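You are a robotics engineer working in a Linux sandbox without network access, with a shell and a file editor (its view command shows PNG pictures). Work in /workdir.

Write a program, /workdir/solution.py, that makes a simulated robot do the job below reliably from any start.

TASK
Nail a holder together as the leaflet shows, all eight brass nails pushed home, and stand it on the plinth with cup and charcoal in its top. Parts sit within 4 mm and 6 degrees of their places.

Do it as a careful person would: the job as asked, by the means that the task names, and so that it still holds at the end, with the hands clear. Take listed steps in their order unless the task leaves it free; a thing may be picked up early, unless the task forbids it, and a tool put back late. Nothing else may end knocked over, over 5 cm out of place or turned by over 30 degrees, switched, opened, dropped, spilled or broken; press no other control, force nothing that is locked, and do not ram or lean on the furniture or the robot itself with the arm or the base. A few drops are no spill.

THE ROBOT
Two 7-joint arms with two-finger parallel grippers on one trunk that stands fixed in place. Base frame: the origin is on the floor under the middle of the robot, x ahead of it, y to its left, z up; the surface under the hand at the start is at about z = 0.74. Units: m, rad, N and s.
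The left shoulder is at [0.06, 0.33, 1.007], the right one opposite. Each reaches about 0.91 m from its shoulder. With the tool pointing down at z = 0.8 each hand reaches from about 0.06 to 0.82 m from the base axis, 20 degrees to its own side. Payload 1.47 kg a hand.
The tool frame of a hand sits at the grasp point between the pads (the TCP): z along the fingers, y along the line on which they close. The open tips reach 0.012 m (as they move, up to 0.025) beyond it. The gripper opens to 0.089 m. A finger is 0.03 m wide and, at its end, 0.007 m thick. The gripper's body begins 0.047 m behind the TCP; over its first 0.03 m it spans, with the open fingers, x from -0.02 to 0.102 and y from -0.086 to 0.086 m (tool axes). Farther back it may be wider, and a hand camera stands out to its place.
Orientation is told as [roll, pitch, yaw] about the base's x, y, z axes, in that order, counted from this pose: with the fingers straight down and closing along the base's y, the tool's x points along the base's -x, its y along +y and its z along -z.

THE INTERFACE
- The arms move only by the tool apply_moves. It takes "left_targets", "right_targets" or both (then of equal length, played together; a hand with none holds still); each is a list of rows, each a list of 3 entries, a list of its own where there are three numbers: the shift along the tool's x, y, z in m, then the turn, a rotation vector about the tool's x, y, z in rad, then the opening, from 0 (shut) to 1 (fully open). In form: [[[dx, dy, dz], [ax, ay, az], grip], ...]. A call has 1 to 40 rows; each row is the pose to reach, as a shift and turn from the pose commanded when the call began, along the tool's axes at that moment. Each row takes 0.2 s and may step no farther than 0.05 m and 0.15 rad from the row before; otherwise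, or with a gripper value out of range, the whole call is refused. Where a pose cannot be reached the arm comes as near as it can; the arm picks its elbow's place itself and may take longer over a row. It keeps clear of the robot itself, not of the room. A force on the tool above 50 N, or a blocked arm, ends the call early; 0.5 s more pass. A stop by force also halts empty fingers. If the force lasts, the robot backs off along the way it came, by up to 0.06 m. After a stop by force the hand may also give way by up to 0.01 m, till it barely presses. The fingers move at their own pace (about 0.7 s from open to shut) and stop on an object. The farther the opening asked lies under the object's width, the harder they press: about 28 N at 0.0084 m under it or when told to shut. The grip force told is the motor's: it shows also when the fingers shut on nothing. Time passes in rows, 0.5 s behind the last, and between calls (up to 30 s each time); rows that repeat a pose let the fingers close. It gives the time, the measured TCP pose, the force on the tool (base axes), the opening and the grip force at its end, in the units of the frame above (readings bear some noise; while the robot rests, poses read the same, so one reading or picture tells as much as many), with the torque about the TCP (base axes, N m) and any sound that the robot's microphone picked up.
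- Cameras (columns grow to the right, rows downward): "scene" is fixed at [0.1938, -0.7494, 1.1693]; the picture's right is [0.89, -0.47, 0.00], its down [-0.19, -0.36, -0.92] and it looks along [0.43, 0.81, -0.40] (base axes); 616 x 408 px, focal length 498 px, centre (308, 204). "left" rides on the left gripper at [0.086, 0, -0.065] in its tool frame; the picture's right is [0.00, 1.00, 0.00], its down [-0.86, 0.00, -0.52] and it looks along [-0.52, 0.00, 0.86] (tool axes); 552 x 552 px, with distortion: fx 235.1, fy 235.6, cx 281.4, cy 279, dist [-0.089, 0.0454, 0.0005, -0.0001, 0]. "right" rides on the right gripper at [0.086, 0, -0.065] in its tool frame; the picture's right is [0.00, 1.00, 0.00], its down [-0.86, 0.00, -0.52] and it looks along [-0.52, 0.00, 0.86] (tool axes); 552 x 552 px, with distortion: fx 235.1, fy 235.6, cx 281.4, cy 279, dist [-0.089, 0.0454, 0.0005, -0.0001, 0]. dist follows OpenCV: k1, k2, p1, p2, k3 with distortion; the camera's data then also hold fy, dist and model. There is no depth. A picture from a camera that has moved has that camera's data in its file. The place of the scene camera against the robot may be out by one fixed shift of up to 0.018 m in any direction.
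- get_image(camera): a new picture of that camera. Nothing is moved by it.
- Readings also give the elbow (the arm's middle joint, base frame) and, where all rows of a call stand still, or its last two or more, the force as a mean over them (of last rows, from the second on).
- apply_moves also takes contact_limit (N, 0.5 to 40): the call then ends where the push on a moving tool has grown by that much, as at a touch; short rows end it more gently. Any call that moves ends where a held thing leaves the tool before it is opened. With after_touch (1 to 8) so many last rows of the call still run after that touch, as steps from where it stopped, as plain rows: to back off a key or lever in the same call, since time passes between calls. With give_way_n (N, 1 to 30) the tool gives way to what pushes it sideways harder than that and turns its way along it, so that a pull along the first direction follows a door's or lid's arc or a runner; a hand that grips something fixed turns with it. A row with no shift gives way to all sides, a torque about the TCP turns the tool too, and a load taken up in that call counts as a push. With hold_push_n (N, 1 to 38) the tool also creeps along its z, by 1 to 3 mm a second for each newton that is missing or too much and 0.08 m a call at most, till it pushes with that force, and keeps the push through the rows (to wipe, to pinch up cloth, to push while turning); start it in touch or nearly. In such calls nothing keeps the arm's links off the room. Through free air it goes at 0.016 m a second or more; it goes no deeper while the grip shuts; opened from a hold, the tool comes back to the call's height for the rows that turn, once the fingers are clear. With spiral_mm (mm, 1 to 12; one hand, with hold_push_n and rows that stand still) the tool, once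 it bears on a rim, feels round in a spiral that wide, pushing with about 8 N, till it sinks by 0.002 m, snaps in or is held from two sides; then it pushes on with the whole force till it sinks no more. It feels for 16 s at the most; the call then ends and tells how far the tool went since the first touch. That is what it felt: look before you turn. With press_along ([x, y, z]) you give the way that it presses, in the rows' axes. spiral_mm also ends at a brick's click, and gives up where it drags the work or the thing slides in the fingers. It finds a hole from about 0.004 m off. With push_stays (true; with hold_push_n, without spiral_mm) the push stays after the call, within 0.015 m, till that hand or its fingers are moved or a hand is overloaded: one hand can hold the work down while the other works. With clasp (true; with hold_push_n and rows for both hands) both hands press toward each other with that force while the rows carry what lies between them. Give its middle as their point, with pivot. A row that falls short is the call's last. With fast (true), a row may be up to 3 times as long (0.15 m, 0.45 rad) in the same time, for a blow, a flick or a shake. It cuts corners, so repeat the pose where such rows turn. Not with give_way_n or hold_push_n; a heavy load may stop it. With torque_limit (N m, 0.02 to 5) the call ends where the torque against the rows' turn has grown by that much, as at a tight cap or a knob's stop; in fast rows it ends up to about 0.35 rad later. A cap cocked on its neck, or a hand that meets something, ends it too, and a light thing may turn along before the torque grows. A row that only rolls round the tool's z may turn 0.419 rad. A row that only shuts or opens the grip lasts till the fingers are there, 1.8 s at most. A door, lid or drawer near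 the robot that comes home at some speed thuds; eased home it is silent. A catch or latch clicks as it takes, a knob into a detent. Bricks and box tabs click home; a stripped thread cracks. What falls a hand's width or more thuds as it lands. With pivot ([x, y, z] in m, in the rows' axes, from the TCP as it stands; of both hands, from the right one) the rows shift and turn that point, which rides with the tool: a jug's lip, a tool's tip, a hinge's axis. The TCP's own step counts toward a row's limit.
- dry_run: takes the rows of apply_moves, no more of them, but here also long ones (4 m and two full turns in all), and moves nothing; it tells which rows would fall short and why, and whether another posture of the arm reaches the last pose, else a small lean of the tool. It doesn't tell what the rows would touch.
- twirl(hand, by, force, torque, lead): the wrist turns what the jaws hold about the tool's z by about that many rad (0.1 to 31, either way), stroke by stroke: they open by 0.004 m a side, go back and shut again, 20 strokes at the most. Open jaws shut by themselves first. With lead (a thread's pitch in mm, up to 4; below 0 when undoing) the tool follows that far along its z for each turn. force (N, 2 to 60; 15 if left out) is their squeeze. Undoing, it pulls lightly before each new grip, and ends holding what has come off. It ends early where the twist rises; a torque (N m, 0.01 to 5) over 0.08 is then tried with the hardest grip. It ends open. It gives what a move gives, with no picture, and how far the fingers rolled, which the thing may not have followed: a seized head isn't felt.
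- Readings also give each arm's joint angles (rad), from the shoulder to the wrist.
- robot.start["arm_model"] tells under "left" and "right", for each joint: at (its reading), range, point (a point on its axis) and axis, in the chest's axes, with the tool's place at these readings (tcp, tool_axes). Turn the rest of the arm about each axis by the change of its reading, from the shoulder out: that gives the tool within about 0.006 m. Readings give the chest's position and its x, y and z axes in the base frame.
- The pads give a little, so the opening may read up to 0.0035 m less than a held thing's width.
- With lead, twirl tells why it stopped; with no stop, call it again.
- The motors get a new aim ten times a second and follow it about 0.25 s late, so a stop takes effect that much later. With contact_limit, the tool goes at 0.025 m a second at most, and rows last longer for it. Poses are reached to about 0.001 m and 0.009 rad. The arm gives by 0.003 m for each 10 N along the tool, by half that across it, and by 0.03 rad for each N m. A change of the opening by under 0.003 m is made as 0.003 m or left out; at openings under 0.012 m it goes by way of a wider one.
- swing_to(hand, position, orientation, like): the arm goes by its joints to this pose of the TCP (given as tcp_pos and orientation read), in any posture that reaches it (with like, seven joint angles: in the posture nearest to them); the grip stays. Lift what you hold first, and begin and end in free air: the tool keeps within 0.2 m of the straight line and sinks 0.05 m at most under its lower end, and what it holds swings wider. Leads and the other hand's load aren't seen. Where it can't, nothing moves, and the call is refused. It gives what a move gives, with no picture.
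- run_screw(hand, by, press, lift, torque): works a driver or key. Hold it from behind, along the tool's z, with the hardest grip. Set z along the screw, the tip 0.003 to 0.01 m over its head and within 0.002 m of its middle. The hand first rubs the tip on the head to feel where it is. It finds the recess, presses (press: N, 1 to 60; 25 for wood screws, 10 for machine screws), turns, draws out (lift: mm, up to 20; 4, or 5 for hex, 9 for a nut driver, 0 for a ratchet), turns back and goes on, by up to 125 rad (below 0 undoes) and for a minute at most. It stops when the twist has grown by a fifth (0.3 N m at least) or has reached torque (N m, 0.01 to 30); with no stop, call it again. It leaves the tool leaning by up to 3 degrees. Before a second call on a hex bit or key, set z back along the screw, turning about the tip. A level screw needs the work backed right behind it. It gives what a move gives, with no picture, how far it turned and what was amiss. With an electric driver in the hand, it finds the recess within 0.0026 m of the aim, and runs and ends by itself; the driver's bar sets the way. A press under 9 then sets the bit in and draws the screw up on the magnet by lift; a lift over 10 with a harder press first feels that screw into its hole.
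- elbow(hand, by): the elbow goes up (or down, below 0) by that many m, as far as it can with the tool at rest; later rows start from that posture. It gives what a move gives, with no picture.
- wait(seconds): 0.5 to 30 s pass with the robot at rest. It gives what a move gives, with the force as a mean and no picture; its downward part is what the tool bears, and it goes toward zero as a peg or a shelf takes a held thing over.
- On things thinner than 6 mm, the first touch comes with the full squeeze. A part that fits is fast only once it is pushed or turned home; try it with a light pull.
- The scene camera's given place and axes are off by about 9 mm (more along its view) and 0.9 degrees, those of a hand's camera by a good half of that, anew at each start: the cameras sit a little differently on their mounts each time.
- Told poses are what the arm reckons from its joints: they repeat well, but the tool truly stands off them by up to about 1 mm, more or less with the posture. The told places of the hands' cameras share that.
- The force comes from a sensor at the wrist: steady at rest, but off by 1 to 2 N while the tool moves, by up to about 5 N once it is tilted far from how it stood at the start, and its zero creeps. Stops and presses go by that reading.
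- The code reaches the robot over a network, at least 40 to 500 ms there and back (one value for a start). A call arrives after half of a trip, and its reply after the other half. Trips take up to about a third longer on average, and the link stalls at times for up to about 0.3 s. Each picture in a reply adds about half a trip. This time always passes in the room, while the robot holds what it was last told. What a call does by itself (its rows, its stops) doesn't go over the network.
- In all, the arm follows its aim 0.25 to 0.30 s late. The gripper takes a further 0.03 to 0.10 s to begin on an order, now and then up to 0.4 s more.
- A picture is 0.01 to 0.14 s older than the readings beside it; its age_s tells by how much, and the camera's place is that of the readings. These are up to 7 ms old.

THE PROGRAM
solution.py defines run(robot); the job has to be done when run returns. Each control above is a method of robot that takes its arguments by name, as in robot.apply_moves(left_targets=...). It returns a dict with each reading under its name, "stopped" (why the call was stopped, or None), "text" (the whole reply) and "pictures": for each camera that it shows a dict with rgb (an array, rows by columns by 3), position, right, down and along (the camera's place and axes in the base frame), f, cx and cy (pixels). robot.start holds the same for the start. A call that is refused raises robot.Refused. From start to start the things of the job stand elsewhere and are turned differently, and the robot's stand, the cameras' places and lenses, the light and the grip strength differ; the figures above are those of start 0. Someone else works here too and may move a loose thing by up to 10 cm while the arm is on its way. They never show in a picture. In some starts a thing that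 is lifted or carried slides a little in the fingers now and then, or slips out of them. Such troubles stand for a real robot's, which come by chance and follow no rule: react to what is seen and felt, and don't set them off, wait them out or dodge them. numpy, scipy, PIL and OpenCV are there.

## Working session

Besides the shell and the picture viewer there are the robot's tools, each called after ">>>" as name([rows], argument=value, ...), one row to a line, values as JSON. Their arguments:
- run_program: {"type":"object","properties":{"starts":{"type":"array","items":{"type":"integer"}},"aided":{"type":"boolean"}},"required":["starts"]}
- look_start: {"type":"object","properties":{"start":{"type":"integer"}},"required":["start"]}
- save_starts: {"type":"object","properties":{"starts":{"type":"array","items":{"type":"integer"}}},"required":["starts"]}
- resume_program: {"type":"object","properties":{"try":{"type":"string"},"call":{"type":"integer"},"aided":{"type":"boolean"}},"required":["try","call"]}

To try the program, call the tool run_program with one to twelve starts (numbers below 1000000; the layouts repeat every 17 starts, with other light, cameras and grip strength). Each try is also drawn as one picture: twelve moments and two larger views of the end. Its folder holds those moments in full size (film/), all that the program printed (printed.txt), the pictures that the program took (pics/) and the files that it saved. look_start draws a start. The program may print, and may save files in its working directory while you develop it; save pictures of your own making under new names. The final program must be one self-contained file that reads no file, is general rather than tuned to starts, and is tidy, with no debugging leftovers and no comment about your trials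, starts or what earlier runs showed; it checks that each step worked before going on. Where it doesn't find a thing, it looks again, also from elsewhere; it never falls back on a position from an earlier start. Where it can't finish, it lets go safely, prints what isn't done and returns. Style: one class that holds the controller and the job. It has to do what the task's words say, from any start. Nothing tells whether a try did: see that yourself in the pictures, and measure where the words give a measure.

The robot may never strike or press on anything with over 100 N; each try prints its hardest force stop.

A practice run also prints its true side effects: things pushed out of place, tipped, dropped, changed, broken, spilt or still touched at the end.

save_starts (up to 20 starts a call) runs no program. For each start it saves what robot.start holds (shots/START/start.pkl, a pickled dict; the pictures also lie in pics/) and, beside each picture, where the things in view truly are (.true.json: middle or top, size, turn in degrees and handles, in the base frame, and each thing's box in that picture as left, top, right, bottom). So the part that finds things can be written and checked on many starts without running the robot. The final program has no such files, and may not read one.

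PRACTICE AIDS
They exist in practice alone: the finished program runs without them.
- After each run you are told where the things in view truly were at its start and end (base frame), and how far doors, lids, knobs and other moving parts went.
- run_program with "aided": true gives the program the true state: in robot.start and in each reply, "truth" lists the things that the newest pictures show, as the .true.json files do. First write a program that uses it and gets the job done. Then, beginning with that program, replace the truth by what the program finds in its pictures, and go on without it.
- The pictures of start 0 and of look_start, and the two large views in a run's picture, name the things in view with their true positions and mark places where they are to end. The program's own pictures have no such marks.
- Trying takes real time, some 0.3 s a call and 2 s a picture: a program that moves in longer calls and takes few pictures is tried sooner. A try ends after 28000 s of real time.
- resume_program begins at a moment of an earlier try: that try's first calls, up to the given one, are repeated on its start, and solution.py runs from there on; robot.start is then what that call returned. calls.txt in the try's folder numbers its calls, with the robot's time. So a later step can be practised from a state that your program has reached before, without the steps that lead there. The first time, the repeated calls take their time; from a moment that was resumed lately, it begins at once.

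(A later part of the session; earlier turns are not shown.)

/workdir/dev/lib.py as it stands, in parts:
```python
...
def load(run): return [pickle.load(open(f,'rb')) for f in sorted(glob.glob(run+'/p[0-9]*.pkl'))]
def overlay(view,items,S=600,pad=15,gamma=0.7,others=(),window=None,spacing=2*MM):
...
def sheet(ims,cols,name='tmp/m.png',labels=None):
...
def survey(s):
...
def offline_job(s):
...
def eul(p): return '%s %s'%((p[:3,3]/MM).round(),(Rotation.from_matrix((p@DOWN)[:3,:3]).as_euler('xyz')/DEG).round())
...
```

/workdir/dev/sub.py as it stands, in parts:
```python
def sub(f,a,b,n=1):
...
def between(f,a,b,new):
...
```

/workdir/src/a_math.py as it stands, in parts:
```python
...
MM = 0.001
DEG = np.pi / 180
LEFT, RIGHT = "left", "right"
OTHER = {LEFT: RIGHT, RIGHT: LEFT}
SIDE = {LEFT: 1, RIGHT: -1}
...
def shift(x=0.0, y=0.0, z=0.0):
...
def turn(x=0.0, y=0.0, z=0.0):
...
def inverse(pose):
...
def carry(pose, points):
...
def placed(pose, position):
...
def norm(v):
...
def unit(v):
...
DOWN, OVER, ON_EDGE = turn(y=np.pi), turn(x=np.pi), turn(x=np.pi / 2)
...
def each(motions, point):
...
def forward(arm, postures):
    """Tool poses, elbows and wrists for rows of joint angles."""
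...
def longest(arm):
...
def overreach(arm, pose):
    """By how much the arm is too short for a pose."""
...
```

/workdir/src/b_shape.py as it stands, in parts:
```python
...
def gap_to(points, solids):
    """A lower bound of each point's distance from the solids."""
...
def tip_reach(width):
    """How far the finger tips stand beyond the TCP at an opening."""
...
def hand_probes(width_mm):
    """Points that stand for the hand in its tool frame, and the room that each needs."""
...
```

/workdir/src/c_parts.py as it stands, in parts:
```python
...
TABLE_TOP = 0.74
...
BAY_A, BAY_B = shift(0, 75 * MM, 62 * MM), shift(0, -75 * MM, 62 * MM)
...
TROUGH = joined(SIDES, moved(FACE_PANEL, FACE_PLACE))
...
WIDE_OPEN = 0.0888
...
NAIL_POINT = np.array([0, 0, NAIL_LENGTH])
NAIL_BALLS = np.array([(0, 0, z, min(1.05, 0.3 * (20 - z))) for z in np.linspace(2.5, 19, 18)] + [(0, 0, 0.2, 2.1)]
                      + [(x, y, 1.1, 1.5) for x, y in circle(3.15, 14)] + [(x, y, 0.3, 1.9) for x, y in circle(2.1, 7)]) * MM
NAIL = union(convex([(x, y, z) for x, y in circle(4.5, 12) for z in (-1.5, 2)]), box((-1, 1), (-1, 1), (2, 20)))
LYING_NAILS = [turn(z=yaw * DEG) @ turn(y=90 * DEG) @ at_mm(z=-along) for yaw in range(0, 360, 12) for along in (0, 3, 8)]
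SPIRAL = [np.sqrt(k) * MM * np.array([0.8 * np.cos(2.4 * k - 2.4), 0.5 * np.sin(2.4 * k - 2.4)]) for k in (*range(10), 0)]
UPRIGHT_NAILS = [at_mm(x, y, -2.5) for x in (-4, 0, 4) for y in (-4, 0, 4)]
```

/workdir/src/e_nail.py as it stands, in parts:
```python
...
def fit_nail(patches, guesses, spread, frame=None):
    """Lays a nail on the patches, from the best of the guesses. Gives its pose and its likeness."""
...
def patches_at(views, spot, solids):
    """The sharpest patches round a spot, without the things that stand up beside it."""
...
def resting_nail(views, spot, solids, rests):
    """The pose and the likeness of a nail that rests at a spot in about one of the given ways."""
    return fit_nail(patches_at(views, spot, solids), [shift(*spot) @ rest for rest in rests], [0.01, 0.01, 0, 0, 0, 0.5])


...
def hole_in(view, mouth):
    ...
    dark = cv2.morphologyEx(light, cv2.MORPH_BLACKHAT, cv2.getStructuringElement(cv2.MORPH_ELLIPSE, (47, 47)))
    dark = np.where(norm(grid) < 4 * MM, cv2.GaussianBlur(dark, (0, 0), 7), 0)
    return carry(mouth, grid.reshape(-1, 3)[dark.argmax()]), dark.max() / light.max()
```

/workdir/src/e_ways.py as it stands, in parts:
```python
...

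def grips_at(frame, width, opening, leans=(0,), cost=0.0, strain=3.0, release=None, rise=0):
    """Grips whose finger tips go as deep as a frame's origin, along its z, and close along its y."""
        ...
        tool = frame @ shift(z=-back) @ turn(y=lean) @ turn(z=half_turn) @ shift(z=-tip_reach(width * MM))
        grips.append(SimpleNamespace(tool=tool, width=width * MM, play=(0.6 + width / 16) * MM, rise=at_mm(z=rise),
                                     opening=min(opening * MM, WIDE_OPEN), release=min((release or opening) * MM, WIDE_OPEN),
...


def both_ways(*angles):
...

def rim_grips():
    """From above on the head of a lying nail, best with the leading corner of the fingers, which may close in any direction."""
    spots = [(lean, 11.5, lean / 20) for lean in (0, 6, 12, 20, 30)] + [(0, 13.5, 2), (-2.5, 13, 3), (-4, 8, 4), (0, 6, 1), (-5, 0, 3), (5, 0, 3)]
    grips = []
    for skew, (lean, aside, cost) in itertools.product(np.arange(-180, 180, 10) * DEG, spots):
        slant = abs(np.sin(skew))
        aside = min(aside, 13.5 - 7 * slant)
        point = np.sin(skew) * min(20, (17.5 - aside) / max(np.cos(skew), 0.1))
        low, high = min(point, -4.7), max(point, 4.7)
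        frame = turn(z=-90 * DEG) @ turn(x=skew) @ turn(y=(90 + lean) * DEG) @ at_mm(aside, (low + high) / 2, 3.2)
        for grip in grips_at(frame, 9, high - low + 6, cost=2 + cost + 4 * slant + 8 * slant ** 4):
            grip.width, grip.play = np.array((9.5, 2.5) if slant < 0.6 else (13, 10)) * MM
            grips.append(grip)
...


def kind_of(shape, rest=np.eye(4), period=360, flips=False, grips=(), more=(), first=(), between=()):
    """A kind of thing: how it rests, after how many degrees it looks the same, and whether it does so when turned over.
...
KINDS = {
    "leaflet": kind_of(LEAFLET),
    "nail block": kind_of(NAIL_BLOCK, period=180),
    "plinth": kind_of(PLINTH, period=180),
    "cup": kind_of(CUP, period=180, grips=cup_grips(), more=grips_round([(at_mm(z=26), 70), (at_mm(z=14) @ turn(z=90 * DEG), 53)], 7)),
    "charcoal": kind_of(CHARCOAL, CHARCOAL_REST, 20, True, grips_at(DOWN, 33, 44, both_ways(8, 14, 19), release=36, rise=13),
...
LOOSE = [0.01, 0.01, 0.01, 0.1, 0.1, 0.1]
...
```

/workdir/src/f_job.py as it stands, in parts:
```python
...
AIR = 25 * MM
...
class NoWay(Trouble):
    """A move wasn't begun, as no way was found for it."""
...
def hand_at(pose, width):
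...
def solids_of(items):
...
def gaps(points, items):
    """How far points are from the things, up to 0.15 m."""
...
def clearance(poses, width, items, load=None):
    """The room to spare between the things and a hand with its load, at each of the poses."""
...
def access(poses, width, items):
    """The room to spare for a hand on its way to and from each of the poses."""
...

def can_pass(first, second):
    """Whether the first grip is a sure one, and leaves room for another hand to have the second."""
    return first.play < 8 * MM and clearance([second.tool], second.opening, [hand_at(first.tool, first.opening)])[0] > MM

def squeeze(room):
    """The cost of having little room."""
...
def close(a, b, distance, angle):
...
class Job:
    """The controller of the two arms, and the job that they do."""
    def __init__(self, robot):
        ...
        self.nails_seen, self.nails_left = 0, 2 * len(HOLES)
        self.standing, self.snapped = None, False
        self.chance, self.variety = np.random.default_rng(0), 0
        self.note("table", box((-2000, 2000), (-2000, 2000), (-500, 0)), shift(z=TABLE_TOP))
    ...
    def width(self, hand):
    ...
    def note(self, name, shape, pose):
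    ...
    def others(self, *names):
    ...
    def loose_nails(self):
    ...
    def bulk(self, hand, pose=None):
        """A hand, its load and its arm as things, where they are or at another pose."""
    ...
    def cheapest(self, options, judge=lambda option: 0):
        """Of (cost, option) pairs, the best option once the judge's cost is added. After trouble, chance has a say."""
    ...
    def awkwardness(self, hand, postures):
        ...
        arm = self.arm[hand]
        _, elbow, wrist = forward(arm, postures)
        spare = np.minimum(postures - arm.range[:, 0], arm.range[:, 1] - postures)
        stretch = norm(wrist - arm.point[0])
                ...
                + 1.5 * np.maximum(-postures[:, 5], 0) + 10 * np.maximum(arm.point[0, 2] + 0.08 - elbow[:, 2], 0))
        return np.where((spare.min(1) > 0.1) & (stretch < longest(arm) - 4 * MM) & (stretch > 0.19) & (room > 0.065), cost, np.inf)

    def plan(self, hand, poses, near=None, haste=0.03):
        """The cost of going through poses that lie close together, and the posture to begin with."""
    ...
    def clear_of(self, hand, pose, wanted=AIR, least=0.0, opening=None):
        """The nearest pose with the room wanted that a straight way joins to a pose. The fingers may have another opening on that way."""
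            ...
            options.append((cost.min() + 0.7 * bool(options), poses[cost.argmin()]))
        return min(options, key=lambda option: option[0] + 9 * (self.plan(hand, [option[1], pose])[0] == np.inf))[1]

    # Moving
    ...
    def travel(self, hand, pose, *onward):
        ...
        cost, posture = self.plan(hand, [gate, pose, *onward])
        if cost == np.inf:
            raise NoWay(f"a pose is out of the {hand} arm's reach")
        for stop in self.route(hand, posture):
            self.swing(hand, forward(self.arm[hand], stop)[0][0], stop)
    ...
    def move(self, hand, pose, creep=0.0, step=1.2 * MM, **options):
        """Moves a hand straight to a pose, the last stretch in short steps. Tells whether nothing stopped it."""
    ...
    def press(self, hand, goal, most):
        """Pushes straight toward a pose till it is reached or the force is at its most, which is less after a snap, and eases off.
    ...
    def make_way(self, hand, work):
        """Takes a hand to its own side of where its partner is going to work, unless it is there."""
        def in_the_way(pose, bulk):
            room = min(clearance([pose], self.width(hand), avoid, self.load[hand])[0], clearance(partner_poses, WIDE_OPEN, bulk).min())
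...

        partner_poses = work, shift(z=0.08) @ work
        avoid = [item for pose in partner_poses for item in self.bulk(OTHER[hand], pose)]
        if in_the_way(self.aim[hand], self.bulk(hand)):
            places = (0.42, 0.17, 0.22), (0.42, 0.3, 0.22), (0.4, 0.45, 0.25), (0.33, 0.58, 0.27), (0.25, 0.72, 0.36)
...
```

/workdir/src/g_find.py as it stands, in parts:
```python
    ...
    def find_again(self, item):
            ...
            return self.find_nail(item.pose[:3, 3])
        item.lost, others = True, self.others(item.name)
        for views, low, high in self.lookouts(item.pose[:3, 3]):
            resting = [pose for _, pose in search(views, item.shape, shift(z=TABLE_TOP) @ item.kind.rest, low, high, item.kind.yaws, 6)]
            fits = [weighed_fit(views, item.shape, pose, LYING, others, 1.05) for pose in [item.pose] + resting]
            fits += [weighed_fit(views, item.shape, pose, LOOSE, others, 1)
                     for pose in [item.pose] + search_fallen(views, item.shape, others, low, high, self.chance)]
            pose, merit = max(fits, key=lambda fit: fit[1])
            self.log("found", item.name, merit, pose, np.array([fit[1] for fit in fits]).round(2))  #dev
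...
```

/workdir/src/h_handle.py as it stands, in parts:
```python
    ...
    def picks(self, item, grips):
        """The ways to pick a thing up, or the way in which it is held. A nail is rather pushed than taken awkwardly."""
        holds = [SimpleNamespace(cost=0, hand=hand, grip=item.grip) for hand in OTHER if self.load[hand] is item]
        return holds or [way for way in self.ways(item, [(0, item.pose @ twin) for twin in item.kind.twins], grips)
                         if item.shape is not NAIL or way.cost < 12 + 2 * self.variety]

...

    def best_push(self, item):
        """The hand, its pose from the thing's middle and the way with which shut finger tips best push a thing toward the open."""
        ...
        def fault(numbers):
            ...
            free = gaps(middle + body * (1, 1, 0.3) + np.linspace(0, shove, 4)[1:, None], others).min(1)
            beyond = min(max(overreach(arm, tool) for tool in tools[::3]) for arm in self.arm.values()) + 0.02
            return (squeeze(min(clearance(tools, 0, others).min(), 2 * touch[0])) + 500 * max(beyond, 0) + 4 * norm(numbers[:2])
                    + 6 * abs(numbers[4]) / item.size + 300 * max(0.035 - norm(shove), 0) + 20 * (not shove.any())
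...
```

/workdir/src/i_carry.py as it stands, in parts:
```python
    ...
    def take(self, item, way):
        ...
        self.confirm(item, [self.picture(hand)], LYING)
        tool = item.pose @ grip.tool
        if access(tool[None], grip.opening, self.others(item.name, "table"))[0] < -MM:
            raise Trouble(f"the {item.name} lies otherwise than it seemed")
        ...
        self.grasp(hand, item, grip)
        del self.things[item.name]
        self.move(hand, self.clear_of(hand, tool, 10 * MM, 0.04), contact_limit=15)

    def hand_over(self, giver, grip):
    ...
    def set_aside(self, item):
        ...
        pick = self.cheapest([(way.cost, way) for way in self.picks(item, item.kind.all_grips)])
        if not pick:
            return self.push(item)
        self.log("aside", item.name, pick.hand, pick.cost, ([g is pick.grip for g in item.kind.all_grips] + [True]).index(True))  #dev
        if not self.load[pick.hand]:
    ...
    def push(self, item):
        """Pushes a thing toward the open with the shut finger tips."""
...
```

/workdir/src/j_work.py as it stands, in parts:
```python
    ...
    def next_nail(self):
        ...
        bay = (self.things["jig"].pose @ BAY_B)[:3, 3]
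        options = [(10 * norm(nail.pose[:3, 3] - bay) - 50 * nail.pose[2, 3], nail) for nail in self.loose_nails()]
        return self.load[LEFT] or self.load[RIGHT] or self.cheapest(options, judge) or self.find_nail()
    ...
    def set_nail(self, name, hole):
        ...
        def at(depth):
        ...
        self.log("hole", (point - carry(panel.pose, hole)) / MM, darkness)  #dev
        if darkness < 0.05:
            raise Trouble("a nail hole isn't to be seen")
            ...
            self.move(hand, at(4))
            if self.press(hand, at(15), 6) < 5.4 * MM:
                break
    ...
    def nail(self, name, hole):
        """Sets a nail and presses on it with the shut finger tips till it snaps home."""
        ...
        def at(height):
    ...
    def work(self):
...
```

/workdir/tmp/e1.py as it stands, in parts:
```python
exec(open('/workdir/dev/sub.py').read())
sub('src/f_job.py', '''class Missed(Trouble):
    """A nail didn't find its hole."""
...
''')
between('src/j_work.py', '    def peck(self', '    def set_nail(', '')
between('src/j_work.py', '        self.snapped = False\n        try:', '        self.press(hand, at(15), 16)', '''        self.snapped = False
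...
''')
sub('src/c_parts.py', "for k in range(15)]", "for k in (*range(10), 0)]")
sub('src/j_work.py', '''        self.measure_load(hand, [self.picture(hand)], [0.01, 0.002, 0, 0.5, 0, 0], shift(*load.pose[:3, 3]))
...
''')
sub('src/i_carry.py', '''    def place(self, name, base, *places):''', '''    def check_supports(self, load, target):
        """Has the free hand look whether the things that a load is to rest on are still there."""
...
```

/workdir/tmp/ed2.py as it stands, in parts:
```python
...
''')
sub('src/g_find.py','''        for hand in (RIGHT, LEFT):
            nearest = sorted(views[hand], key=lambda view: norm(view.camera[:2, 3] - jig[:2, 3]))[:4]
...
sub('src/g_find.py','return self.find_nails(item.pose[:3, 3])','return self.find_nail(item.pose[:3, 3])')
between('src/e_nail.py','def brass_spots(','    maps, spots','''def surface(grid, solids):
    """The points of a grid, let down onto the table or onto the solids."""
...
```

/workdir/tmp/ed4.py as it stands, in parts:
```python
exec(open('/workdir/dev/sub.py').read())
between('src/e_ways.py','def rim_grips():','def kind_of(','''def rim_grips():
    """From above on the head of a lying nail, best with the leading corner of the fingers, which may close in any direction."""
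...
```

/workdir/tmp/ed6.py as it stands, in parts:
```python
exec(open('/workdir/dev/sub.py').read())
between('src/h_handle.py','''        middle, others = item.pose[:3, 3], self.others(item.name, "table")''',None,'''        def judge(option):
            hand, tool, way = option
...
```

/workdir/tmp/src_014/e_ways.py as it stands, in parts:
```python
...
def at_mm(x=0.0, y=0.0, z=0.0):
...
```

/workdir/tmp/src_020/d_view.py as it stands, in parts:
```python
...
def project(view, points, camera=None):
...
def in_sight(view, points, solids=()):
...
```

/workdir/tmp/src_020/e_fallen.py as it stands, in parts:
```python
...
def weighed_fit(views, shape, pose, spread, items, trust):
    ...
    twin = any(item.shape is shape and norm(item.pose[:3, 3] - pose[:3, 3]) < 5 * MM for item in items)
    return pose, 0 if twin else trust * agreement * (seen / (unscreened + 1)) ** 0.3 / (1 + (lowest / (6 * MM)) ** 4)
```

```bash
cd /workdir && cat > tmp/e.py <<'E'
exec(open('/workdir/dev/sub.py').read())
# 1. finding again
sub('src/g_find.py', '''            fits += [weighed_fit(views, item.shape, pose, LOOSE, others, 1)
                     for pose in [item.pose] + search_fallen(views, item.shape, others, low, high, self.chance)]
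''', '''            fits += [weighed_fit(views, item.shape, pose, LOOSE, others, 1)
                     for pose in [self.taken_from] + sunk + search_fallen(views, item.shape, others, low, high, self.chance)]
''')
sub('src/g_find.py', '''        item.lost, others = True, self.others(item.name)
''', '''        item.lost, others = True, self.others(item.name)
        sunk = [shift(z=-depth) @ item.pose for depth in np.arange(0, item.pose[2, 3] - TABLE_TOP, 6 * MM)]
''')
sub('src/f_job.py', '''        self.standing, self.snapped = None, False
''', '''        self.standing, self.snapped, self.taken_from = None, False, np.eye(4)
''')
sub('src/i_carry.py', '''        del self.things[item.name]
        self.move(hand, self.clear_of(hand, tool, 10 * MM, 0.04), contact_limit=15)
''', '''        self.taken_from = self.things.pop(item.name).pose
        self.move(hand, self.clear_of(hand, tool, 10 * MM, 0.04), contact_limit=15)
''')
sub('src/e_fallen.py', '''    return pose, 0 if twin else trust * agreement * (seen / (unscreened + 1)) ** 0.3 / (1 + (lowest / (6 * MM)) ** 4)''',
'''    share = seen / max(unscreened, 1.5 * len(samples.points))
    return pose, 0 if twin else trust * agreement * share ** 0.3 / (1 + (lowest / (6 * MM)) ** 4)''')
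# 2. the arms and each other
sub('src/f_job.py', '''        _, elbow, wrist = forward(arm, postures)
        spare''', '''        tool, elbow, wrist = forward(arm, postures)
        spare''')
sub('src/f_job.py', '''        return np.where((spare.min(1) > 0.1) & (stretch < longest(arm) - 4 * MM) & (stretch > 0.19) & (room > 0.065), cost, np.inf)
''', '''        across = norm((np.stack([wrist, each(tool, (0, 0, -0.22))]) - self.arm[OTHER[hand]].point[0])[..., :2]).min(0)
        possible = (spare.min(1) > 0.1) & (stretch < longest(arm) - 4 * MM) & (stretch > 0.19) & (room > 0.065) & (across > 0.25)
        return np.where(possible, cost, np.inf)
''')
sub('src/f_job.py', '''        return min(options, key=lambda option: option[0] + 9 * (self.plan(hand, [option[1], pose])[0] == np.inf))[1]
''', '''        return self.cheapest(options, lambda option: 9 * (self.plan(hand, [option, pose])[0] == np.inf))
''')
sub('src/f_job.py', '''        if cost == np.inf:
            raise NoWay(f"a pose is out of the {hand} arm's reach")
''', '''        if cost == np.inf or clearance([pose], self.width(hand), self.bulk(OTHER[hand]), self.load[hand])[0] < 0:
            raise NoWay(f"a pose is out of the {hand} arm's reach")
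''')
between('src/f_job.py', '        def in_the_way(pose, bulk):', '        partner_poses = work', '''        def nuisance(pose, bulk):
            room = min(clearance([pose], self.width(hand), avoid, self.load[hand])[0], clearance(partner_poses, WIDE_OPEN, bulk).min())
            return max(0.08 - room, 0) + max(0.05 - SIDE[hand] * (pose[1, 3] - work[1, 3]), 0)

        def judge(pose):
            if self.room(hand, [pose])[0] < AIR:
                return np.inf
            return self.plan(hand, [pose], haste=0.2)[0] + 500 * nuisance(pose, self.bulk(hand, pose))

''')
sub('src/f_job.py', 'if in_the_way(self.aim[hand], self.bulk(hand)):', 'if nuisance(self.aim[hand], self.bulk(hand)):')
# 4. nailing
sub('src/j_work.py', 'self.press(hand, at(15), 6) < 5.4 * MM', 'self.press(hand, at(15), 6) < 4.7 * MM')
sub('src/j_work.py', 'darkness < 0.05', 'darkness < 0.1')
sub('src/e_nail.py', 'np.where(norm(grid) < 4 * MM,', 'np.where(norm(grid) < 2.5 * MM,')
sub('src/j_work.py', '(10 * norm(nail.pose[:3, 3] - bay) - 50', '(40 * min(norm(nail.pose[:3, 3] - bay), 0.2) - 50')
# 3A
sub('src/e_nail.py', '''    return fit_nail(patches_at(views, spot, solids), [shift(*spot) @ rest for rest in rests], [0.01, 0.01, 0, 0, 0, 0.5])
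''', '''    guesses = shift(*spot) @ rests
    room = gap_to(each(guesses, NAIL_POINT), solids)
    return fit_nail(patches_at(views, spot, solids), guesses[room >= min(room.max(), -2 * MM)], [0.01, 0.01, 0, 0, 0, 0.5])
''')
E
python3 tmp/e.py; cat dev/sub.py; python3 dev/build.py dev/x_all.py; python3 dev/pecks.py 028 | cut -c1-200 | tail -30
```

```text
def sub(f,a,b,n=1):
    f='/workdir/'+f; s=open(f).read(); assert a in s,(f,a); assert n==0 or s.count(a)==1,('many',f,a); open(f,'w').write(s.replace(a,b))

def between(f,a,b,new):
    s=open(f).read(); i=s.index(a); j=s.index(b,i) if b else len(s); open(f,'w').write(s[:i]+new+s[j:])
built 2239
unused: []
unknown attrs: []
  h(-0.8 0.2 0.37) . 9.4@4 5.4@3 4.4@6 4.4@4 3.4@7 2.4@9 0.7@11 -0.0@16 => S 4.53
  h(-0.6 -0.1 0.35) . 3.2@5 2.2@8 2.2@5 0.6@7 -0.7@10 => S 4.44
  h(-0.9 0.2 0.22) . 7.1@2 4.8@3 3.8@6 1.1@8 0.8@5 -0.1@9 => S 3.99
  h(-0.9 0.1 0.20) . 4.1@5 2.6@6 0.7@8 0.7@2 0.6@8 0.5@11 => S 4.28
  h(-0.7 0.1 0.26) . 7.1@3 4.3@4 3.1@7 3.1@4 2.7@8 0.8@10 0.7@13 0.6@18 => S 5.21
028_start40
  h(-0.9 0.4 0.21) . 4.4@4 3.0@6 1.0@8 0.9@2 0.8@6 0.8@10 0.7@15 0.9@20 => S 5.05
  h(-0.6 -0.0 0.29) . 7.7@3 5.0@3 3.0@6 3.0@7 2.0@10 -0.6@11 => S 3.45
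  h(-0.6 0.1 0.35) . 9.1@3 5.3@3 3.6@5 2.9@8 2.7@5 2.3@9 1.3@12 1.0@15 0.9@20 => S 3.85
  h(-0.4 -0.3 0.31) . 4.0@5 2.7@6 2.7@5 1.0@8 -0.5@11 S => 2.68
  h(-0.3 0.2 0.31) . 6.6@7 | 6.3@9 | 6.1@8 | 5.5@9 | 5.4@5 5.0@7 5.2@5 4.9@9 4.7@13 2.7@14 0.5@15 => 11.7
  h(0.8 -3.9 0.10) . 2.7@5 2.6@11 2.7@4 2.7@10 2.7@14 2.4@19 => 4.09
  h(-0.8 0.1 0.29) . 7.0@10 | 6.7@10 | 6.6@9 | 6.3@10 | 6.1@3 3.5@3 2.2@6 0.5@9 0.5@4 0.0@8 => S 4.03
  h(-0.8 0.0 0.33) . 8.4@3 4.4@2 3.5@5 1.9@8 1.9@3 2.0@8 0.9@12 -0.1@14 => S 3.74
  h(-0.8 0.1 0.33) . 4.6@3 3.2@5 1.9@8 1.9@2 1.7@6 1.1@11 1.0@14 1.0@17 => S 4.24
  h(-0.7 -0.2 0.38) . 9.2@3 5.7@2 4.3@5 3.0@8 3.2@5 3.0@10 2.0@12 0.2@13 => S 3.76
028_start41
  h(-0.6 0.3 0.28) . 7.4@2 4.5@3 3.9@5 2.3@10 2.3@7 1.8@11 S -1.3@10 => 4.17
  h(-0.8 0.1 0.28) . 7.1@3 4.4@5 3.1@6 2.9@5 1.7@8 S -0.8@9 => 3.94
  h(-1.0 0.3 0.31) . 3.7@4 2.7@6 2.4@4 1.6@7 -0.0@8 => S 4.80
  h(-0.7 -0.2 0.27) . 8.3@4 5.5@3 3.6@5 2.6@7 2.4@6 2.0@10 1.5@12 -1.5@11 => S 4.08
  h(-0.8 0.2 0.31) . 6.1@2 4.5@3 3.4@6 2.5@8 2.3@3 2.2@8 1.9@11 S -1.6@10 => 3.42
  h(-0.9 0.1 0.32) . 4.1@3 2.9@6 1.9@8 1.9@3 1.8@8 -0.1@9 => S 3.90
  h(-0.4 -0.0 0.35) . 4.0@4 2.7@6 2.0@8 1.8@4 1.6@8 -0.2@8 => S 4.18
  h(-0.7 -0.2 0.29) . 7.3@2 4.2@2 2.9@5 1.4@7 1.4@2 1.2@6 1.3@11 1.2@15 1.2@20 => S 2.94
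028_start42
  h(-0.7 0.0 0.28) . 6.8@2 4.6@5 2.5@7 2.5@6 1.9@8 -0.7@9 => S 4.03
  h(-0.9 0.2 0.27) . 7.1@3 4.4@4 2.9@6 1.7@9 1.7@2 1.7@6 -0.2@8 => S 3.70
  h(-0.7 0.2 0.30) . 8.4@3 4.6@2 3.5@5 2.4@8 2.3@3 2.3@6 1.9@11 S -0.9@10 => 3.61
  h(-1.1 0.0 0.27) . 7.2@2 4.8@3 3.8@6 3.0@7 3.0@3 2.8@7 0.6@9 S -1.0@10 => 4.17
```

```bash
cd /workdir && cat > tmp/e.py <<'E'
exec(open('/workdir/dev/sub.py').read())
between('src/c_parts.py','SPIRAL = ','UPRIGHT_NAILS','''SPIRAL = np.array([(0, 0), (1.2, 0.5), (1.2, -0.5), (2.2, 0.4), (-1, 0.5), (-1, -0.5), (2.2, -0.5), (0, 1.2), (0, -1.2), (-2, 0), (0, 0)]) * MM
''')
between('src/e_ways.py','def rim_grips():','def kind_of','''def rim_grips():
    """From above on the head of a lying nail, with the leading corner of the fingers, so that the shank stands out."""
    spots = [(lean, 11.5, lean / 20) for lean in (0, 6, 12, 20, 30)] + [(0, 13.5, 2), (-2.5, 13, 3)]
    grips = []
    for skew, (lean, aside, cost) in itertools.product(np.array(both_ways(10, 20, 30)) * DEG, spots):
        slant = abs(np.sin(skew))
        frame = turn(z=-90 * DEG) @ turn(x=skew) @ turn(y=(90 + lean) * DEG) @ at_mm(min(aside, 13.5 - 7 * slant), 0, 3.2)
        grips += grips_at(frame, 9.5, 15.5, cost=2 + cost + 5 * slant, play=2.5)
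    return grips


''')
sub('src/e_ways.py','release=None, rise=0):','release=None, rise=0, play=None):')
sub('src/e_ways.py','play=(0.6 + width / 16) * MM','play=(play or 0.6 + width / 16) * MM')
sub('src/f_job.py','''def can_pass(first, second):
    """Whether the first grip is a sure one, and leaves room for another hand to have the second."""
    return first.play < 8 * MM and ''','''def sure(grip):
    """Whether it is known how a thing will sit in a grip."""
    return grip.play < 8 * MM


def can_pass(first, second):
    """Whether the first grip leaves room for another hand to have the second."""
    return sure(first) and ''')
sub('src/h_handle.py','''A nail is rather pushed than taken awkwardly.''','''A nail is rather laid elsewhere than taken awkwardly.''')
sub('src/h_handle.py','way.cost < 12 + 2 * self.variety','way.cost < 8 + self.variety')
sub('src/h_handle.py','''    def best_push(self, item):''','''    def strain(self, poses):
        """The cost of poses that are too far for either arm."""
        return 500 * max(min(max(overreach(arm, pose) for pose in poses) for arm in self.arm.values()) + 0.02, 0)

    def best_pinch(self, item):
        """The best way to catch a nail in a tight place, however it then sits in the fingers."""
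        def stance(numbers):
            roll, lean, yaw, aside, off, opening = numbers
            tool = turn(z=yaw) @ turn(roll, lean) @ DOWN
            tips, lowest = carry(tool, (aside, off * opening, tip_reach(opening))), carry(tool, hand_probes(round(opening / MM))[0])[:, 2].min()
            return placed(tool, (*(head - tips)[:2], body[:, 2].min() - lowest)), opening

        def fault(numbers):
            tool, opening = stance(numbers)
            aside, _, depth = (carry(inverse(tool), head) - (0, 0, tip_reach(opening))) / MM
            cover = min(-depth, 15.5 - abs(aside), 0.85 * (13 - abs(aside)) - 0.53 * depth)
            return (squeeze(access(shift(z=2 * MM) @ tool[None], opening, others)[0]) + squeeze(1.5 * gaps(body, [hand_at(tool, opening)]).min() - MM)
                    + max(4.5 - cover, 0) ** 2 + 4 * (tool[:3, 1] @ item.pose[:3, 2]) ** 2 + 20 * abs(numbers[0]) + 40 * opening + self.strain([tool]))

        head, others, ways = item.pose[:3, 3], self.others(item.name, "table"), []
        body = carry(item.pose, np.vstack([NAIL.corners, NAIL_BALLS[:, :3]]))
        for yaw in np.arange(8) * np.pi / 4:
            bounds = [(-0.15, 0.15), (-0.7, 0.7), (yaw, yaw + 0.8), (-0.016, 0.016), (-0.4, 0.4), (0.012, 0.036)]
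            best = differential_evolution(fault, bounds, maxiter=40, popsize=5, rng=self.chance, polish=False)
            tool, opening = stance(best.x)
            grip = grips_at(inverse(item.pose) @ tool @ shift(z=tip_reach(12 * MM)), 12, opening / MM, cost=best.fun, play=11)[0]
            ways += self.ways(item, [(0, shift(z=MM) @ item.pose)], [grip])
            self.log("pinch?", best.fun, tool @ DOWN, best.x[3:] * (1000, 1, 1000), [round(way.cost, 1) for way in ways if way.grip is grip])  #dev
        return self.cheapest([(way.cost, way) for way in ways if way.grip.cost < 25])

    def best_push(self, item):''')
sub('src/h_handle.py','''            beyond = min(max(overreach(arm, tool) for tool in tools[::3]) for arm in self.arm.values()) + 0.02
''','')
sub('src/h_handle.py','500 * max(beyond, 0)','self.strain(tools[::3])')
sub('src/i_carry.py','''        tool = item.pose @ grip.tool
        if access(tool[None], grip.opening, self.others(item.name, "table"))[0] < -MM:''','''        tool = (item.pose if sure(grip) else way.pose) @ grip.tool
        if not close(tool @ inverse(grip.tool), item.pose, 3 * MM, 0.2) or access(tool[None], grip.opening, self.others(item.name, "table"))[0] < -MM:''')
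sub('src/i_carry.py','''        if not pick:
            return self.push(item)
''','''        if not pick and item.shape is NAIL and self.variety % 4 < 3:
            pick = self.best_pinch(item)
        if not pick:
            return self.push(item)
''')
E
python3 tmp/e.py; python3 dev/build.py dev/x_all.py
cat > dev/t_hard2.py <<'E'
exec(open('dev/lib.py').read())
def lg(self,*a):
    if a[0]=='pinch?' and a[1]<20: print('      ',round(a[1],1),eul(a[2]@DOWN),a[3].round(1),a[4])
Job.log=lg
for s in map(int,sys.argv[1:]):
    self=offline_job(s); T=self.things; J=T['jig'].pose
    self.note('trough',TROUGH,J@BAY_A)
    for k in ('side panel 1','side panel 2','keyhole panel 1'): del T[k]
    for n in self.loose_nails():
        if self.picks(n,n.kind.grips): continue
        t=time.time(); W=self.picks(n,n.kind.all_grips); rel=inverse(J)@n.pose
        print(s,n.name,(rel[:2,3]/MM).round(),round(np.arctan2(rel[1,2],rel[0,2])/DEG),len(W),['%.1f'%w.cost for w in W[:1]],flush=True)
        if not W:
            w=self.best_pinch(n)
            print('   ->',w and (w.hand,round(w.cost,1),'room %.1f'%(access((w.pose@w.grip.tool)[None],w.grip.opening,self.others(n.name,'table'))[0]/MM)),'%.0fs'%(time.time()-t))
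E
time dev/T dev/t_hard2.py 1 2 3 4 5 7 8 -- 10 11 12 13 14 15 16
```

```text
built 2270
unused: []
unknown attrs: []
1 nail 3 [ -56. -232.] -119 90 ['2.3']
1 nail 4 [-123. -115.] -31 56 ['2.1']
1 nail 6 [  68. -178.] 178 11 ['6.8']
2 nail 6 [100. -68.] -119 0 []
       13.5 [637. 105. 768.] [ -0. -18.  46.] [12.3  0.1 16.3] []
       14.4 [637. 108. 768.] [  1. -12.  60.] [11.6  0.1 17.8] []
       14.6 [633. 109. 767.] [ -0. -13.  90.] [11.7 -0.  13.8] []
       19.1 [627.  95. 765.] [  -1.   -1. -136.] [ 9.8 -0.1 19.9] []
       14.4 [636. 110. 767.] [  -0.    7. -112.] [-11.3  -0.   14.7] []
       16.2 [633. 110. 767.] [ -0.  10. -87.] [-11.   -0.   14.9] []
       9.1 [642.  98. 766.] [-0.  5.  0.] [ 6.9  0.2 32.5] [np.float64(11.0)]
   -> ('left', np.float64(11.0), 'room 1.7') 49s
2 nail 8 [  69. -158.] -13 0 []
       19.2 [596.  12. 768.] [  2. -39.   0.] [14.  -0.  21.7] []
       6.7 [609.   3. 765.] [ 0.  0. 90.] [-10.2   0.2  32.8] [np.float64(9.3), np.float64(9.3)]
       6.4 [610.   6. 765.] [ 0.  0. 98.] [-8.7  0.2 32.6] [np.float64(9.2), np.float64(9.2)]
       19.2 [591.  12. 765.] [ -1.   0. 172.] [10.2 -0.1 23. ] []
       19.3 [599.  12. 768.] [   0.   32. -172.] [-13.3  -0.1  20.1] []
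       6.7 [609.   4. 765.] [ -0.  -3. -90.] [10.6 -0.2 33. ] [np.float64(8.2), np.float64(8.2)]
       6.4 [609.   6. 765.] [  0.   1. -80.] [ 8.1 -0.2 33.5] [np.float64(8.0), np.float64(8.0)]
       18.8 [609.  11. 765.] [ 1.  0. -8.] [ 7.6  0.1 19.6] []
   -> ('right', np.float64(8.0), 'room 2.2') 64s
3 nail 1 [-179. -250.] 82 0 []
       3.7 [ 446. -183.  766.] [-0.  2. 36.] [-10.9  -0.1  21. ] [np.float64(5.8), np.float64(6.0)]
       6.9 [ 451. -189.  766.] [-4. -0. 90.] [-9.7 -0.1 21.6] [np.float64(12.4), np.float64(13.2)]
       6.1 [ 453. -186.  768.] [-4. 10. 90.] [-11.8   0.   16.9] [np.float64(11.6), np.float64(12.5)]
       5.1 [ 445. -171.  765.] [  0.  -1. 180.] [10.4  0.3 30.6] [np.float64(5.2), np.float64(6.0)]
       3.7 [ 445. -180.  766.] [  -0.   -4. -149.] [10.8  0.2 23.7] [np.float64(4.5), np.float64(5.4)]
       3.8 [ 447. -186.  765.] [  -0.   -0. -133.] [10.9  0.1 19.2] [np.float64(5.8), np.float64(6.7)]
       6.2 [ 453. -185.  769.] [  4. -14. -90.] [12.1 -0.  16.6] [np.float64(11.7), np.float64(12.6)]
       5.2 [ 445. -170.  765.] [ 0.  1. -1.] [-10.5  -0.3  30.7] [np.float64(5.5), np.float64(6.1)]
   -> ('right', np.float64(4.5), 'room 3.7') 44s
4 nail 4 [-204. -309.] -16 65 ['4.0']
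5 nail 8 [-121. -444.] 171 0 []
       19.9 [ 353. -320.  765.] [-0.  0.  2.] [-9.9 -0.1 28.9] []
       9.4 [ 353. -335.  765.] [ 0.  0. 90.] [-12.3  -0.3  31.6] [np.float64(13.2)]
       19.3 [ 354. -322.  765.] [  0.  -0. 171.] [ 9.5 -0.  17.9] []
       19.5 [ 354. -324.  765.] [   0.   -0. -179.] [ 9.  -0.  18.3] []
       9.5 [ 356. -335.  764.] [  0.  -0. -90.] [12.3  0.2 34.5] [np.float64(13.3)]
       9.4 [ 355. -336.  765.] [ -0.  -0. -90.] [12.3  0.3 31.6] [np.float64(13.2)]
       19.4 [ 367. -322.  765.] [ -0.   0. -11.] [ 3.5 -0.1 20.7] []
   -> ('right', np.float64(13.2), 'room 1.5') 28s
7 nail 8 [-139.   24.] -71 19 ['4.5']
8 nail 6 [  55. -165.] 39 30 ['4.7']
8 nail 7 [-119.  -72.] 60 0 []
       3.3 [453. 150. 765.] [-0. -0. 10.] [-10.7  -0.2  22.6] [np.float64(3.3), np.float64(4.0)]
       13.4 [463. 140. 767.] [ 0.  6. 89.] [-10.9  -0.   13.6] []
       13.3 [464. 140. 766.] [-0.  5. 90.] [-10.7   0.   12.8] []
       4.1 [454. 154. 765.] [  -0.   -2. -179.] [10.8  0.2 28.2] [np.float64(4.1), np.float64(4.8)]
       3.6 [453. 151. 765.] [   0.    0. -174.] [10.5  0.2 25.4] [np.float64(3.9), np.float64(4.6)]
       13.1 [463. 140. 766.] [  0.  -3. -90.] [ 9.7  0.  14.1] []
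       13.2 [464. 141. 766.] [  0.  -6. -90.] [10. -0. 13.] []
       4.2 [454. 155. 765.] [0. 0. 1.] [-10.1  -0.2  30.7] [np.float64(4.4), np.float64(4.9)]
   -> ('left', np.float64(3.3), 'room 5.0') 34s
10 nail 6 [ 184. -304.] 121 11 ['3.1']
11 nail 6 [ -64. -168.] 132 64 ['2.0']
12 nail 3 [-137. -128.] 69 47 ['2.0']
12 nail 6 [-122.   32.] 38 19 ['2.9']
12 nail 8 [  87. -156.] -39 0 []
       19.5 [819.  24. 767.] [ -0.  37. 167.] [-14.    0.2  35.8] []
   -> None 44s
13 nail 1 [-143. -179.] -126 78 ['2.0']
13 nail 4 [ -43. -303.] 155 91 ['2.0']
13 nail 5 [-178. -283.] -60 58 ['4.9']
13 nail 6 [ 196. -311.] 75 0 []
       2.1 [780. -86. 768.] [ -0. -17.  46.] [12.  -0.1 23.6] [np.float64(2.4)]
       1.0 [779. -92. 768.] [ -0. -28.  74.] [13.   0.  17.5] [np.float64(1.4)]
       5.8 [777. -95. 769.] [ -6. -36.  92.] [13.5  0.  17.9] [np.float64(6.6)]
       5.2 [784. -83. 767.] [  -0.   17. -180.] [-11.9   0.3  31.7] [np.float64(5.5)]
       2.0 [775. -94. 768.] [  -0.   38. -134.] [-13.9   0.1  20.2] [np.float64(2.1)]
       1.0 [778. -97. 768.] [  -0.   40. -104.] [-14.1  -0.   17.7] [np.float64(1.1)]
       5.6 [777. -97. 769.] [  6.  40. -88.] [-13.9  -0.   17.5] [np.float64(6.2)]
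       5.1 [784. -83. 767.] [  0. -17.   0.] [11.9 -0.3 30.5] [np.float64(5.6)]
   -> ('right', np.float64(1.1), 'room 33.2') 35s
14 nail 5 [  93. -228.] 138 12 ['5.5']
15 nail 3 [-125. -190.] -119 82 ['2.9']
16 nail 3 [   4. -162.] 153 0 []
       14.1 [639. -99. 768.] [  0. -29.   2.] [13.2  0.3 26.5] []
       4.3 [ 632. -101.  765.] [-0.  1. 91.] [-10.4  -0.3  29.7] [np.float64(4.3), np.float64(5.6)]
       3.6 [ 637. -103.  765.] [-0.  0. 99.] [-10.7  -0.2  24.6] [np.float64(3.7)]
       11.3 [ 648. -100.  765.] [ -0.  -0. 135.] [-11.5  -0.   14.4] []
       13.6 [648. -92. 766.] [  -0.    3. -180.] [-9.3 -0.1 15.4] []
       4.3 [ 633. -102.  765.] [  0.  -0. -89.] [10.5  0.2 29.6] [np.float64(4.4)]
       3.7 [ 637. -103.  765.] [  0.   0. -81.] [10.7  0.2 24.7] [np.float64(3.7)]
       13.8 [651. -94. 765.] [  0.   1. -12.] [10.8 -0.  13.1] []
   -> ('right', np.float64(3.7), 'room 5.0') 51s
real	3m57.795s
user	6m25.729s
sys	0m0.488s
```

```bash
cd /workdir && cat > tmp/t2.py <<'E'
exec(open('dev/lib.py').read())
def lg(self,*a):
    if a[0]=='push?': print('   push',round(a[1],1),eul(a[2]@DOWN),a[3].round(),round(a[4]/MM,1))
    if a[0]=='pinch?': print('      ',round(a[1],1),eul(a[2]@DOWN),a[3].round(1),a[4])
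Job.log=lg
self=offline_job(12); T=self.things; J=T['jig'].pose
self.note('trough',TROUGH,J@BAY_A)
for k in ('side panel 1','side panel 2','keyhole panel 1'): del T[k]
n=T['nail 8']
if sys.argv[1]=='a':
    h,tool,way=self.best_push(n); print(h,eul(tool),way/MM)
    for k,v in T.items(): print(k,((inverse(J)@v.pose)[:2,3]/MM).round(),end='; ')
    V,_,_=survey(12); p=n.pose[:3,3]
    V=sorted([v for v in V if in_sight(v,p[None],solids_of(self.others('nail 8','table')))[0]],key=lambda v:norm(v.camera[:3,3]-p))[:2]
    sheet([overlay(v,[(NAIL,n.pose)],500,window=(*project(v,p),70)) for v in V],2)
else: self.best_pinch(n)
E
dev/T tmp/t2.py a -- b
```

```text
   push 21.7 [-25. -22.  24.] [ -15.   35. -166.] [21. 11.  0.] -4.6
   push 20.8 [-20. -29.  23.] [   2.   34. -152.] [ 9. 15.  0.] 0.3
   push 21.4 [  4. -31.  24.] [  24.   31. -109.] [-6. 15.  0.] 0.2
   push 16.1 [12. -5. 23.] [   9.   45. -132.] [-56.   0.   0.] 1.4
   push 9.0 [ 9.  2. 23.] [  28.   37. -105.] [-40. -24.   0.] 7.1
   push 17.5 [10. -4. 23.] [-32.  37. 179.] [-25. -43.   0.] 7.9
   push 24.1 [-8.  6. 23.] [   8.   44. -136.] [  0. -57.   0.] -1.7
   push 22.6 [-28. -17.  23.] [ -16.   41. -159.] [29. -0.  0.] -10.2
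right [-20. -29.  23.] [   2.   34. -152.] [ 8.80385042 15.24993298  0.        ]
table [-734. -169.]; jig [0. 0.]; plinth [   8. -236.]; keyhole panel 2 [ -5. 382.]; cup [ 165. -392.]; charcoal [  22. -416.]; nail block [-122. -291.]; slotted block [-146.  214.]; leaflet [115. -31.]; rack [  4. 318.]; borders [0. 0.]; nail 1 [-182. -196.]; nail 2 [ -99. -414.]; nail 3 [-137. -128.]; nail 4 [-165.  -89.]; nail 5 [ -83. -181.]; nail 6 [-122.   32.]; nail 7 [-157.  -39.]; nail 8 [  87. -156.]; trough [-0. 75.];        21.9 [815.  12. 768.] [  2. -40.   1.] [14.2  0.1 19.7] []
       36.0 [823.   8. 770.] [-10. -39.  75.] [13.7  0.3 28.9] []
       20.2 [820.  22. 767.] [  0.  40. 136.] [-14.3   0.2  30.5] []
       19.5 [819.  24. 767.] [ -0.  37. 167.] [-14.    0.2  35.8] []
       20.6 [820.   6. 768.] [  -1.   39. -154.] [-14.   -0.3  30.6] []
       25.3 [823.   4. 768.] [   0.   40. -135.] [-12.9  -0.4  25.6] []
       20.6 [817.  18. 768.] [  0. -37. -46.] [13.8  0.  26.5] []
       20.1 [817.  17. 768.] [  0. -37. -29.] [13.8  0.  17.5] []
```

View /workdir/tmp/m.png

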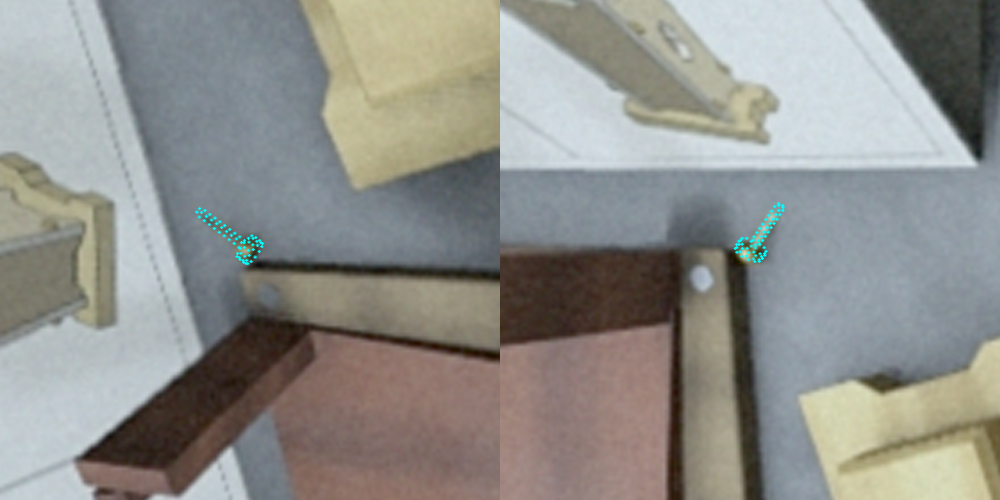

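```bash
cd /workdir && cat > tmp/t3.py <<'E'
exec(open('dev/lib.py').read())
self=offline_job(12); T=self.things; J=T['jig'].pose
self.note('trough',TROUGH,J@BAY_A)
for k in ('side panel 1','side panel 2','keyhole panel 1'): del T[k]
n=T['nail 8']; p=n.pose[:3,3]*(1,1,0)+(0,0,.742); arm=self.arm[RIGHT]
(x,y)=unit(p[:2]-arm.point[0,:2])
for lean in range(0,50,5):
    o=[]
    for yaw in range(0,360,45):
        pose=turn(y*lean*DEG,-x*lean*DEG)@turn(z=yaw*DEG)@DOWN; pose=placed(pose,p)@shift(z=-.025)
        o.append('%.1f'%self.plan(RIGHT,[pose],haste=0)[0])
    print(lean,round(overreach(arm,pose)/MM),o)
tool=np.eye(4); tool[:3,:3]=Rotation.from_euler('xyz',[28,37,-105],degrees=True).as_matrix(); tool=placed(tool@DOWN,np.array([9,2,23])*MM); way=np.array([-40,-24,0])*MM
tools=[shift(*n.pose[:3,3]+k*way+(0,0,2*MM))@tool for k in np.linspace(0,1,9)]
print(clearance(tools,0,self.others('nail 8','table'))/MM,[round(self.plan(RIGHT,[t])[0],1) for t in tools],[round(overreach(arm,t)/MM) for t in tools],tool[:3,2])
E
python3 tmp/t3.py
```

```text
0 110 ['inf', 'inf', 'inf', 'inf', 'inf', 'inf', 'inf', 'inf']
5 87 ['inf', 'inf', 'inf', 'inf', 'inf', 'inf', 'inf', 'inf']
10 64 ['inf', 'inf', 'inf', 'inf', 'inf', 'inf', 'inf', 'inf']
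15 43 ['inf', 'inf', 'inf', 'inf', 'inf', 'inf', 'inf', 'inf']
20 23 ['inf', 'inf', 'inf', 'inf', 'inf', 'inf', 'inf', 'inf']
25 4 ['inf', 'inf', 'inf', 'inf', 'inf', 'inf', 'inf', 'inf']
30 -12 ['1.3', '1.4', '1.2', '1.2', '1.2', '1.2', '1.2', '1.2']
35 -26 ['0.5', '0.6', '0.4', '0.4', '0.4', '0.4', '0.5', '0.5']
40 -38 ['0.2', '0.3', '0.2', '0.2', '0.2', '0.2', '0.2', '0.2']
45 -46 ['0.2', '0.2', '0.2', '0.2', '0.2', '0.2', '0.2', '0.2']
[ 2.09834089 -0.26761044  1.3327018   0.82279021  1.48333429  1.48333429  3.0642129   3.0642129   2.54179031] [np.float64(1.2), np.float64(0.9), np.float64(0.6), np.float64(0.5), np.float64(0.5), np.float64(0.4), np.float64(0.3), np.float64(0.3), np.float64(0.3)] [-21, -27, -32, -38, -44, -49, -55, -61, -66] [ 0.59100367  0.39175691 -0.7051533 ]
```

```bash
cd /workdir && cat > tmp/t3.py <<'E'
exec(open('dev/lib.py').read())
spots = [(lean, 11.5, lean / 20) for lean in (0, 6, 12, 20, 30,40)] + [(0, 13.5, 2), (-2.5, 13, 3)]
for skew in (0,10,30,180,170,150):
    o=[]
    for lean,aside,cost in spots:
        slant=abs(np.sin(skew*DEG))
        frame = turn(z=-90 * DEG) @ turn(x=skew*DEG) @ turn(y=(90 + lean) * DEG) @ at_mm(min(aside, 13.5 - 7 * slant), 0, 3.2)
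        G=grips_at(frame, 9.5, 15.5, play=2.5)
        o.append([sum(can_pass(g,p) for p in KINDS['nail'].between) for g in G])
    print(skew,np.array(o).tolist())
E
python3 tmp/t3.py
```

```text
0 [[10, 10], [10, 10], [8, 8], [8, 0], [0, 0], [0, 0], [10, 10], [10, 10]]
10 [[10, 10], [8, 8], [6, 6], [2, 0], [2, 0], [0, 0], [10, 10], [10, 10]]
30 [[2, 2], [2, 2], [0, 0], [0, 0], [0, 0], [0, 0], [2, 2], [2, 2]]
180 [[0, 0], [0, 0], [0, 0], [0, 0], [0, 0], [0, 0], [0, 0], [0, 0]]
170 [[0, 0], [0, 0], [0, 0], [0, 0], [0, 0], [0, 0], [0, 0], [0, 0]]
150 [[0, 0], [0, 0], [0, 0], [0, 0], [0, 0], [0, 0], [0, 0], [0, 0]]
```

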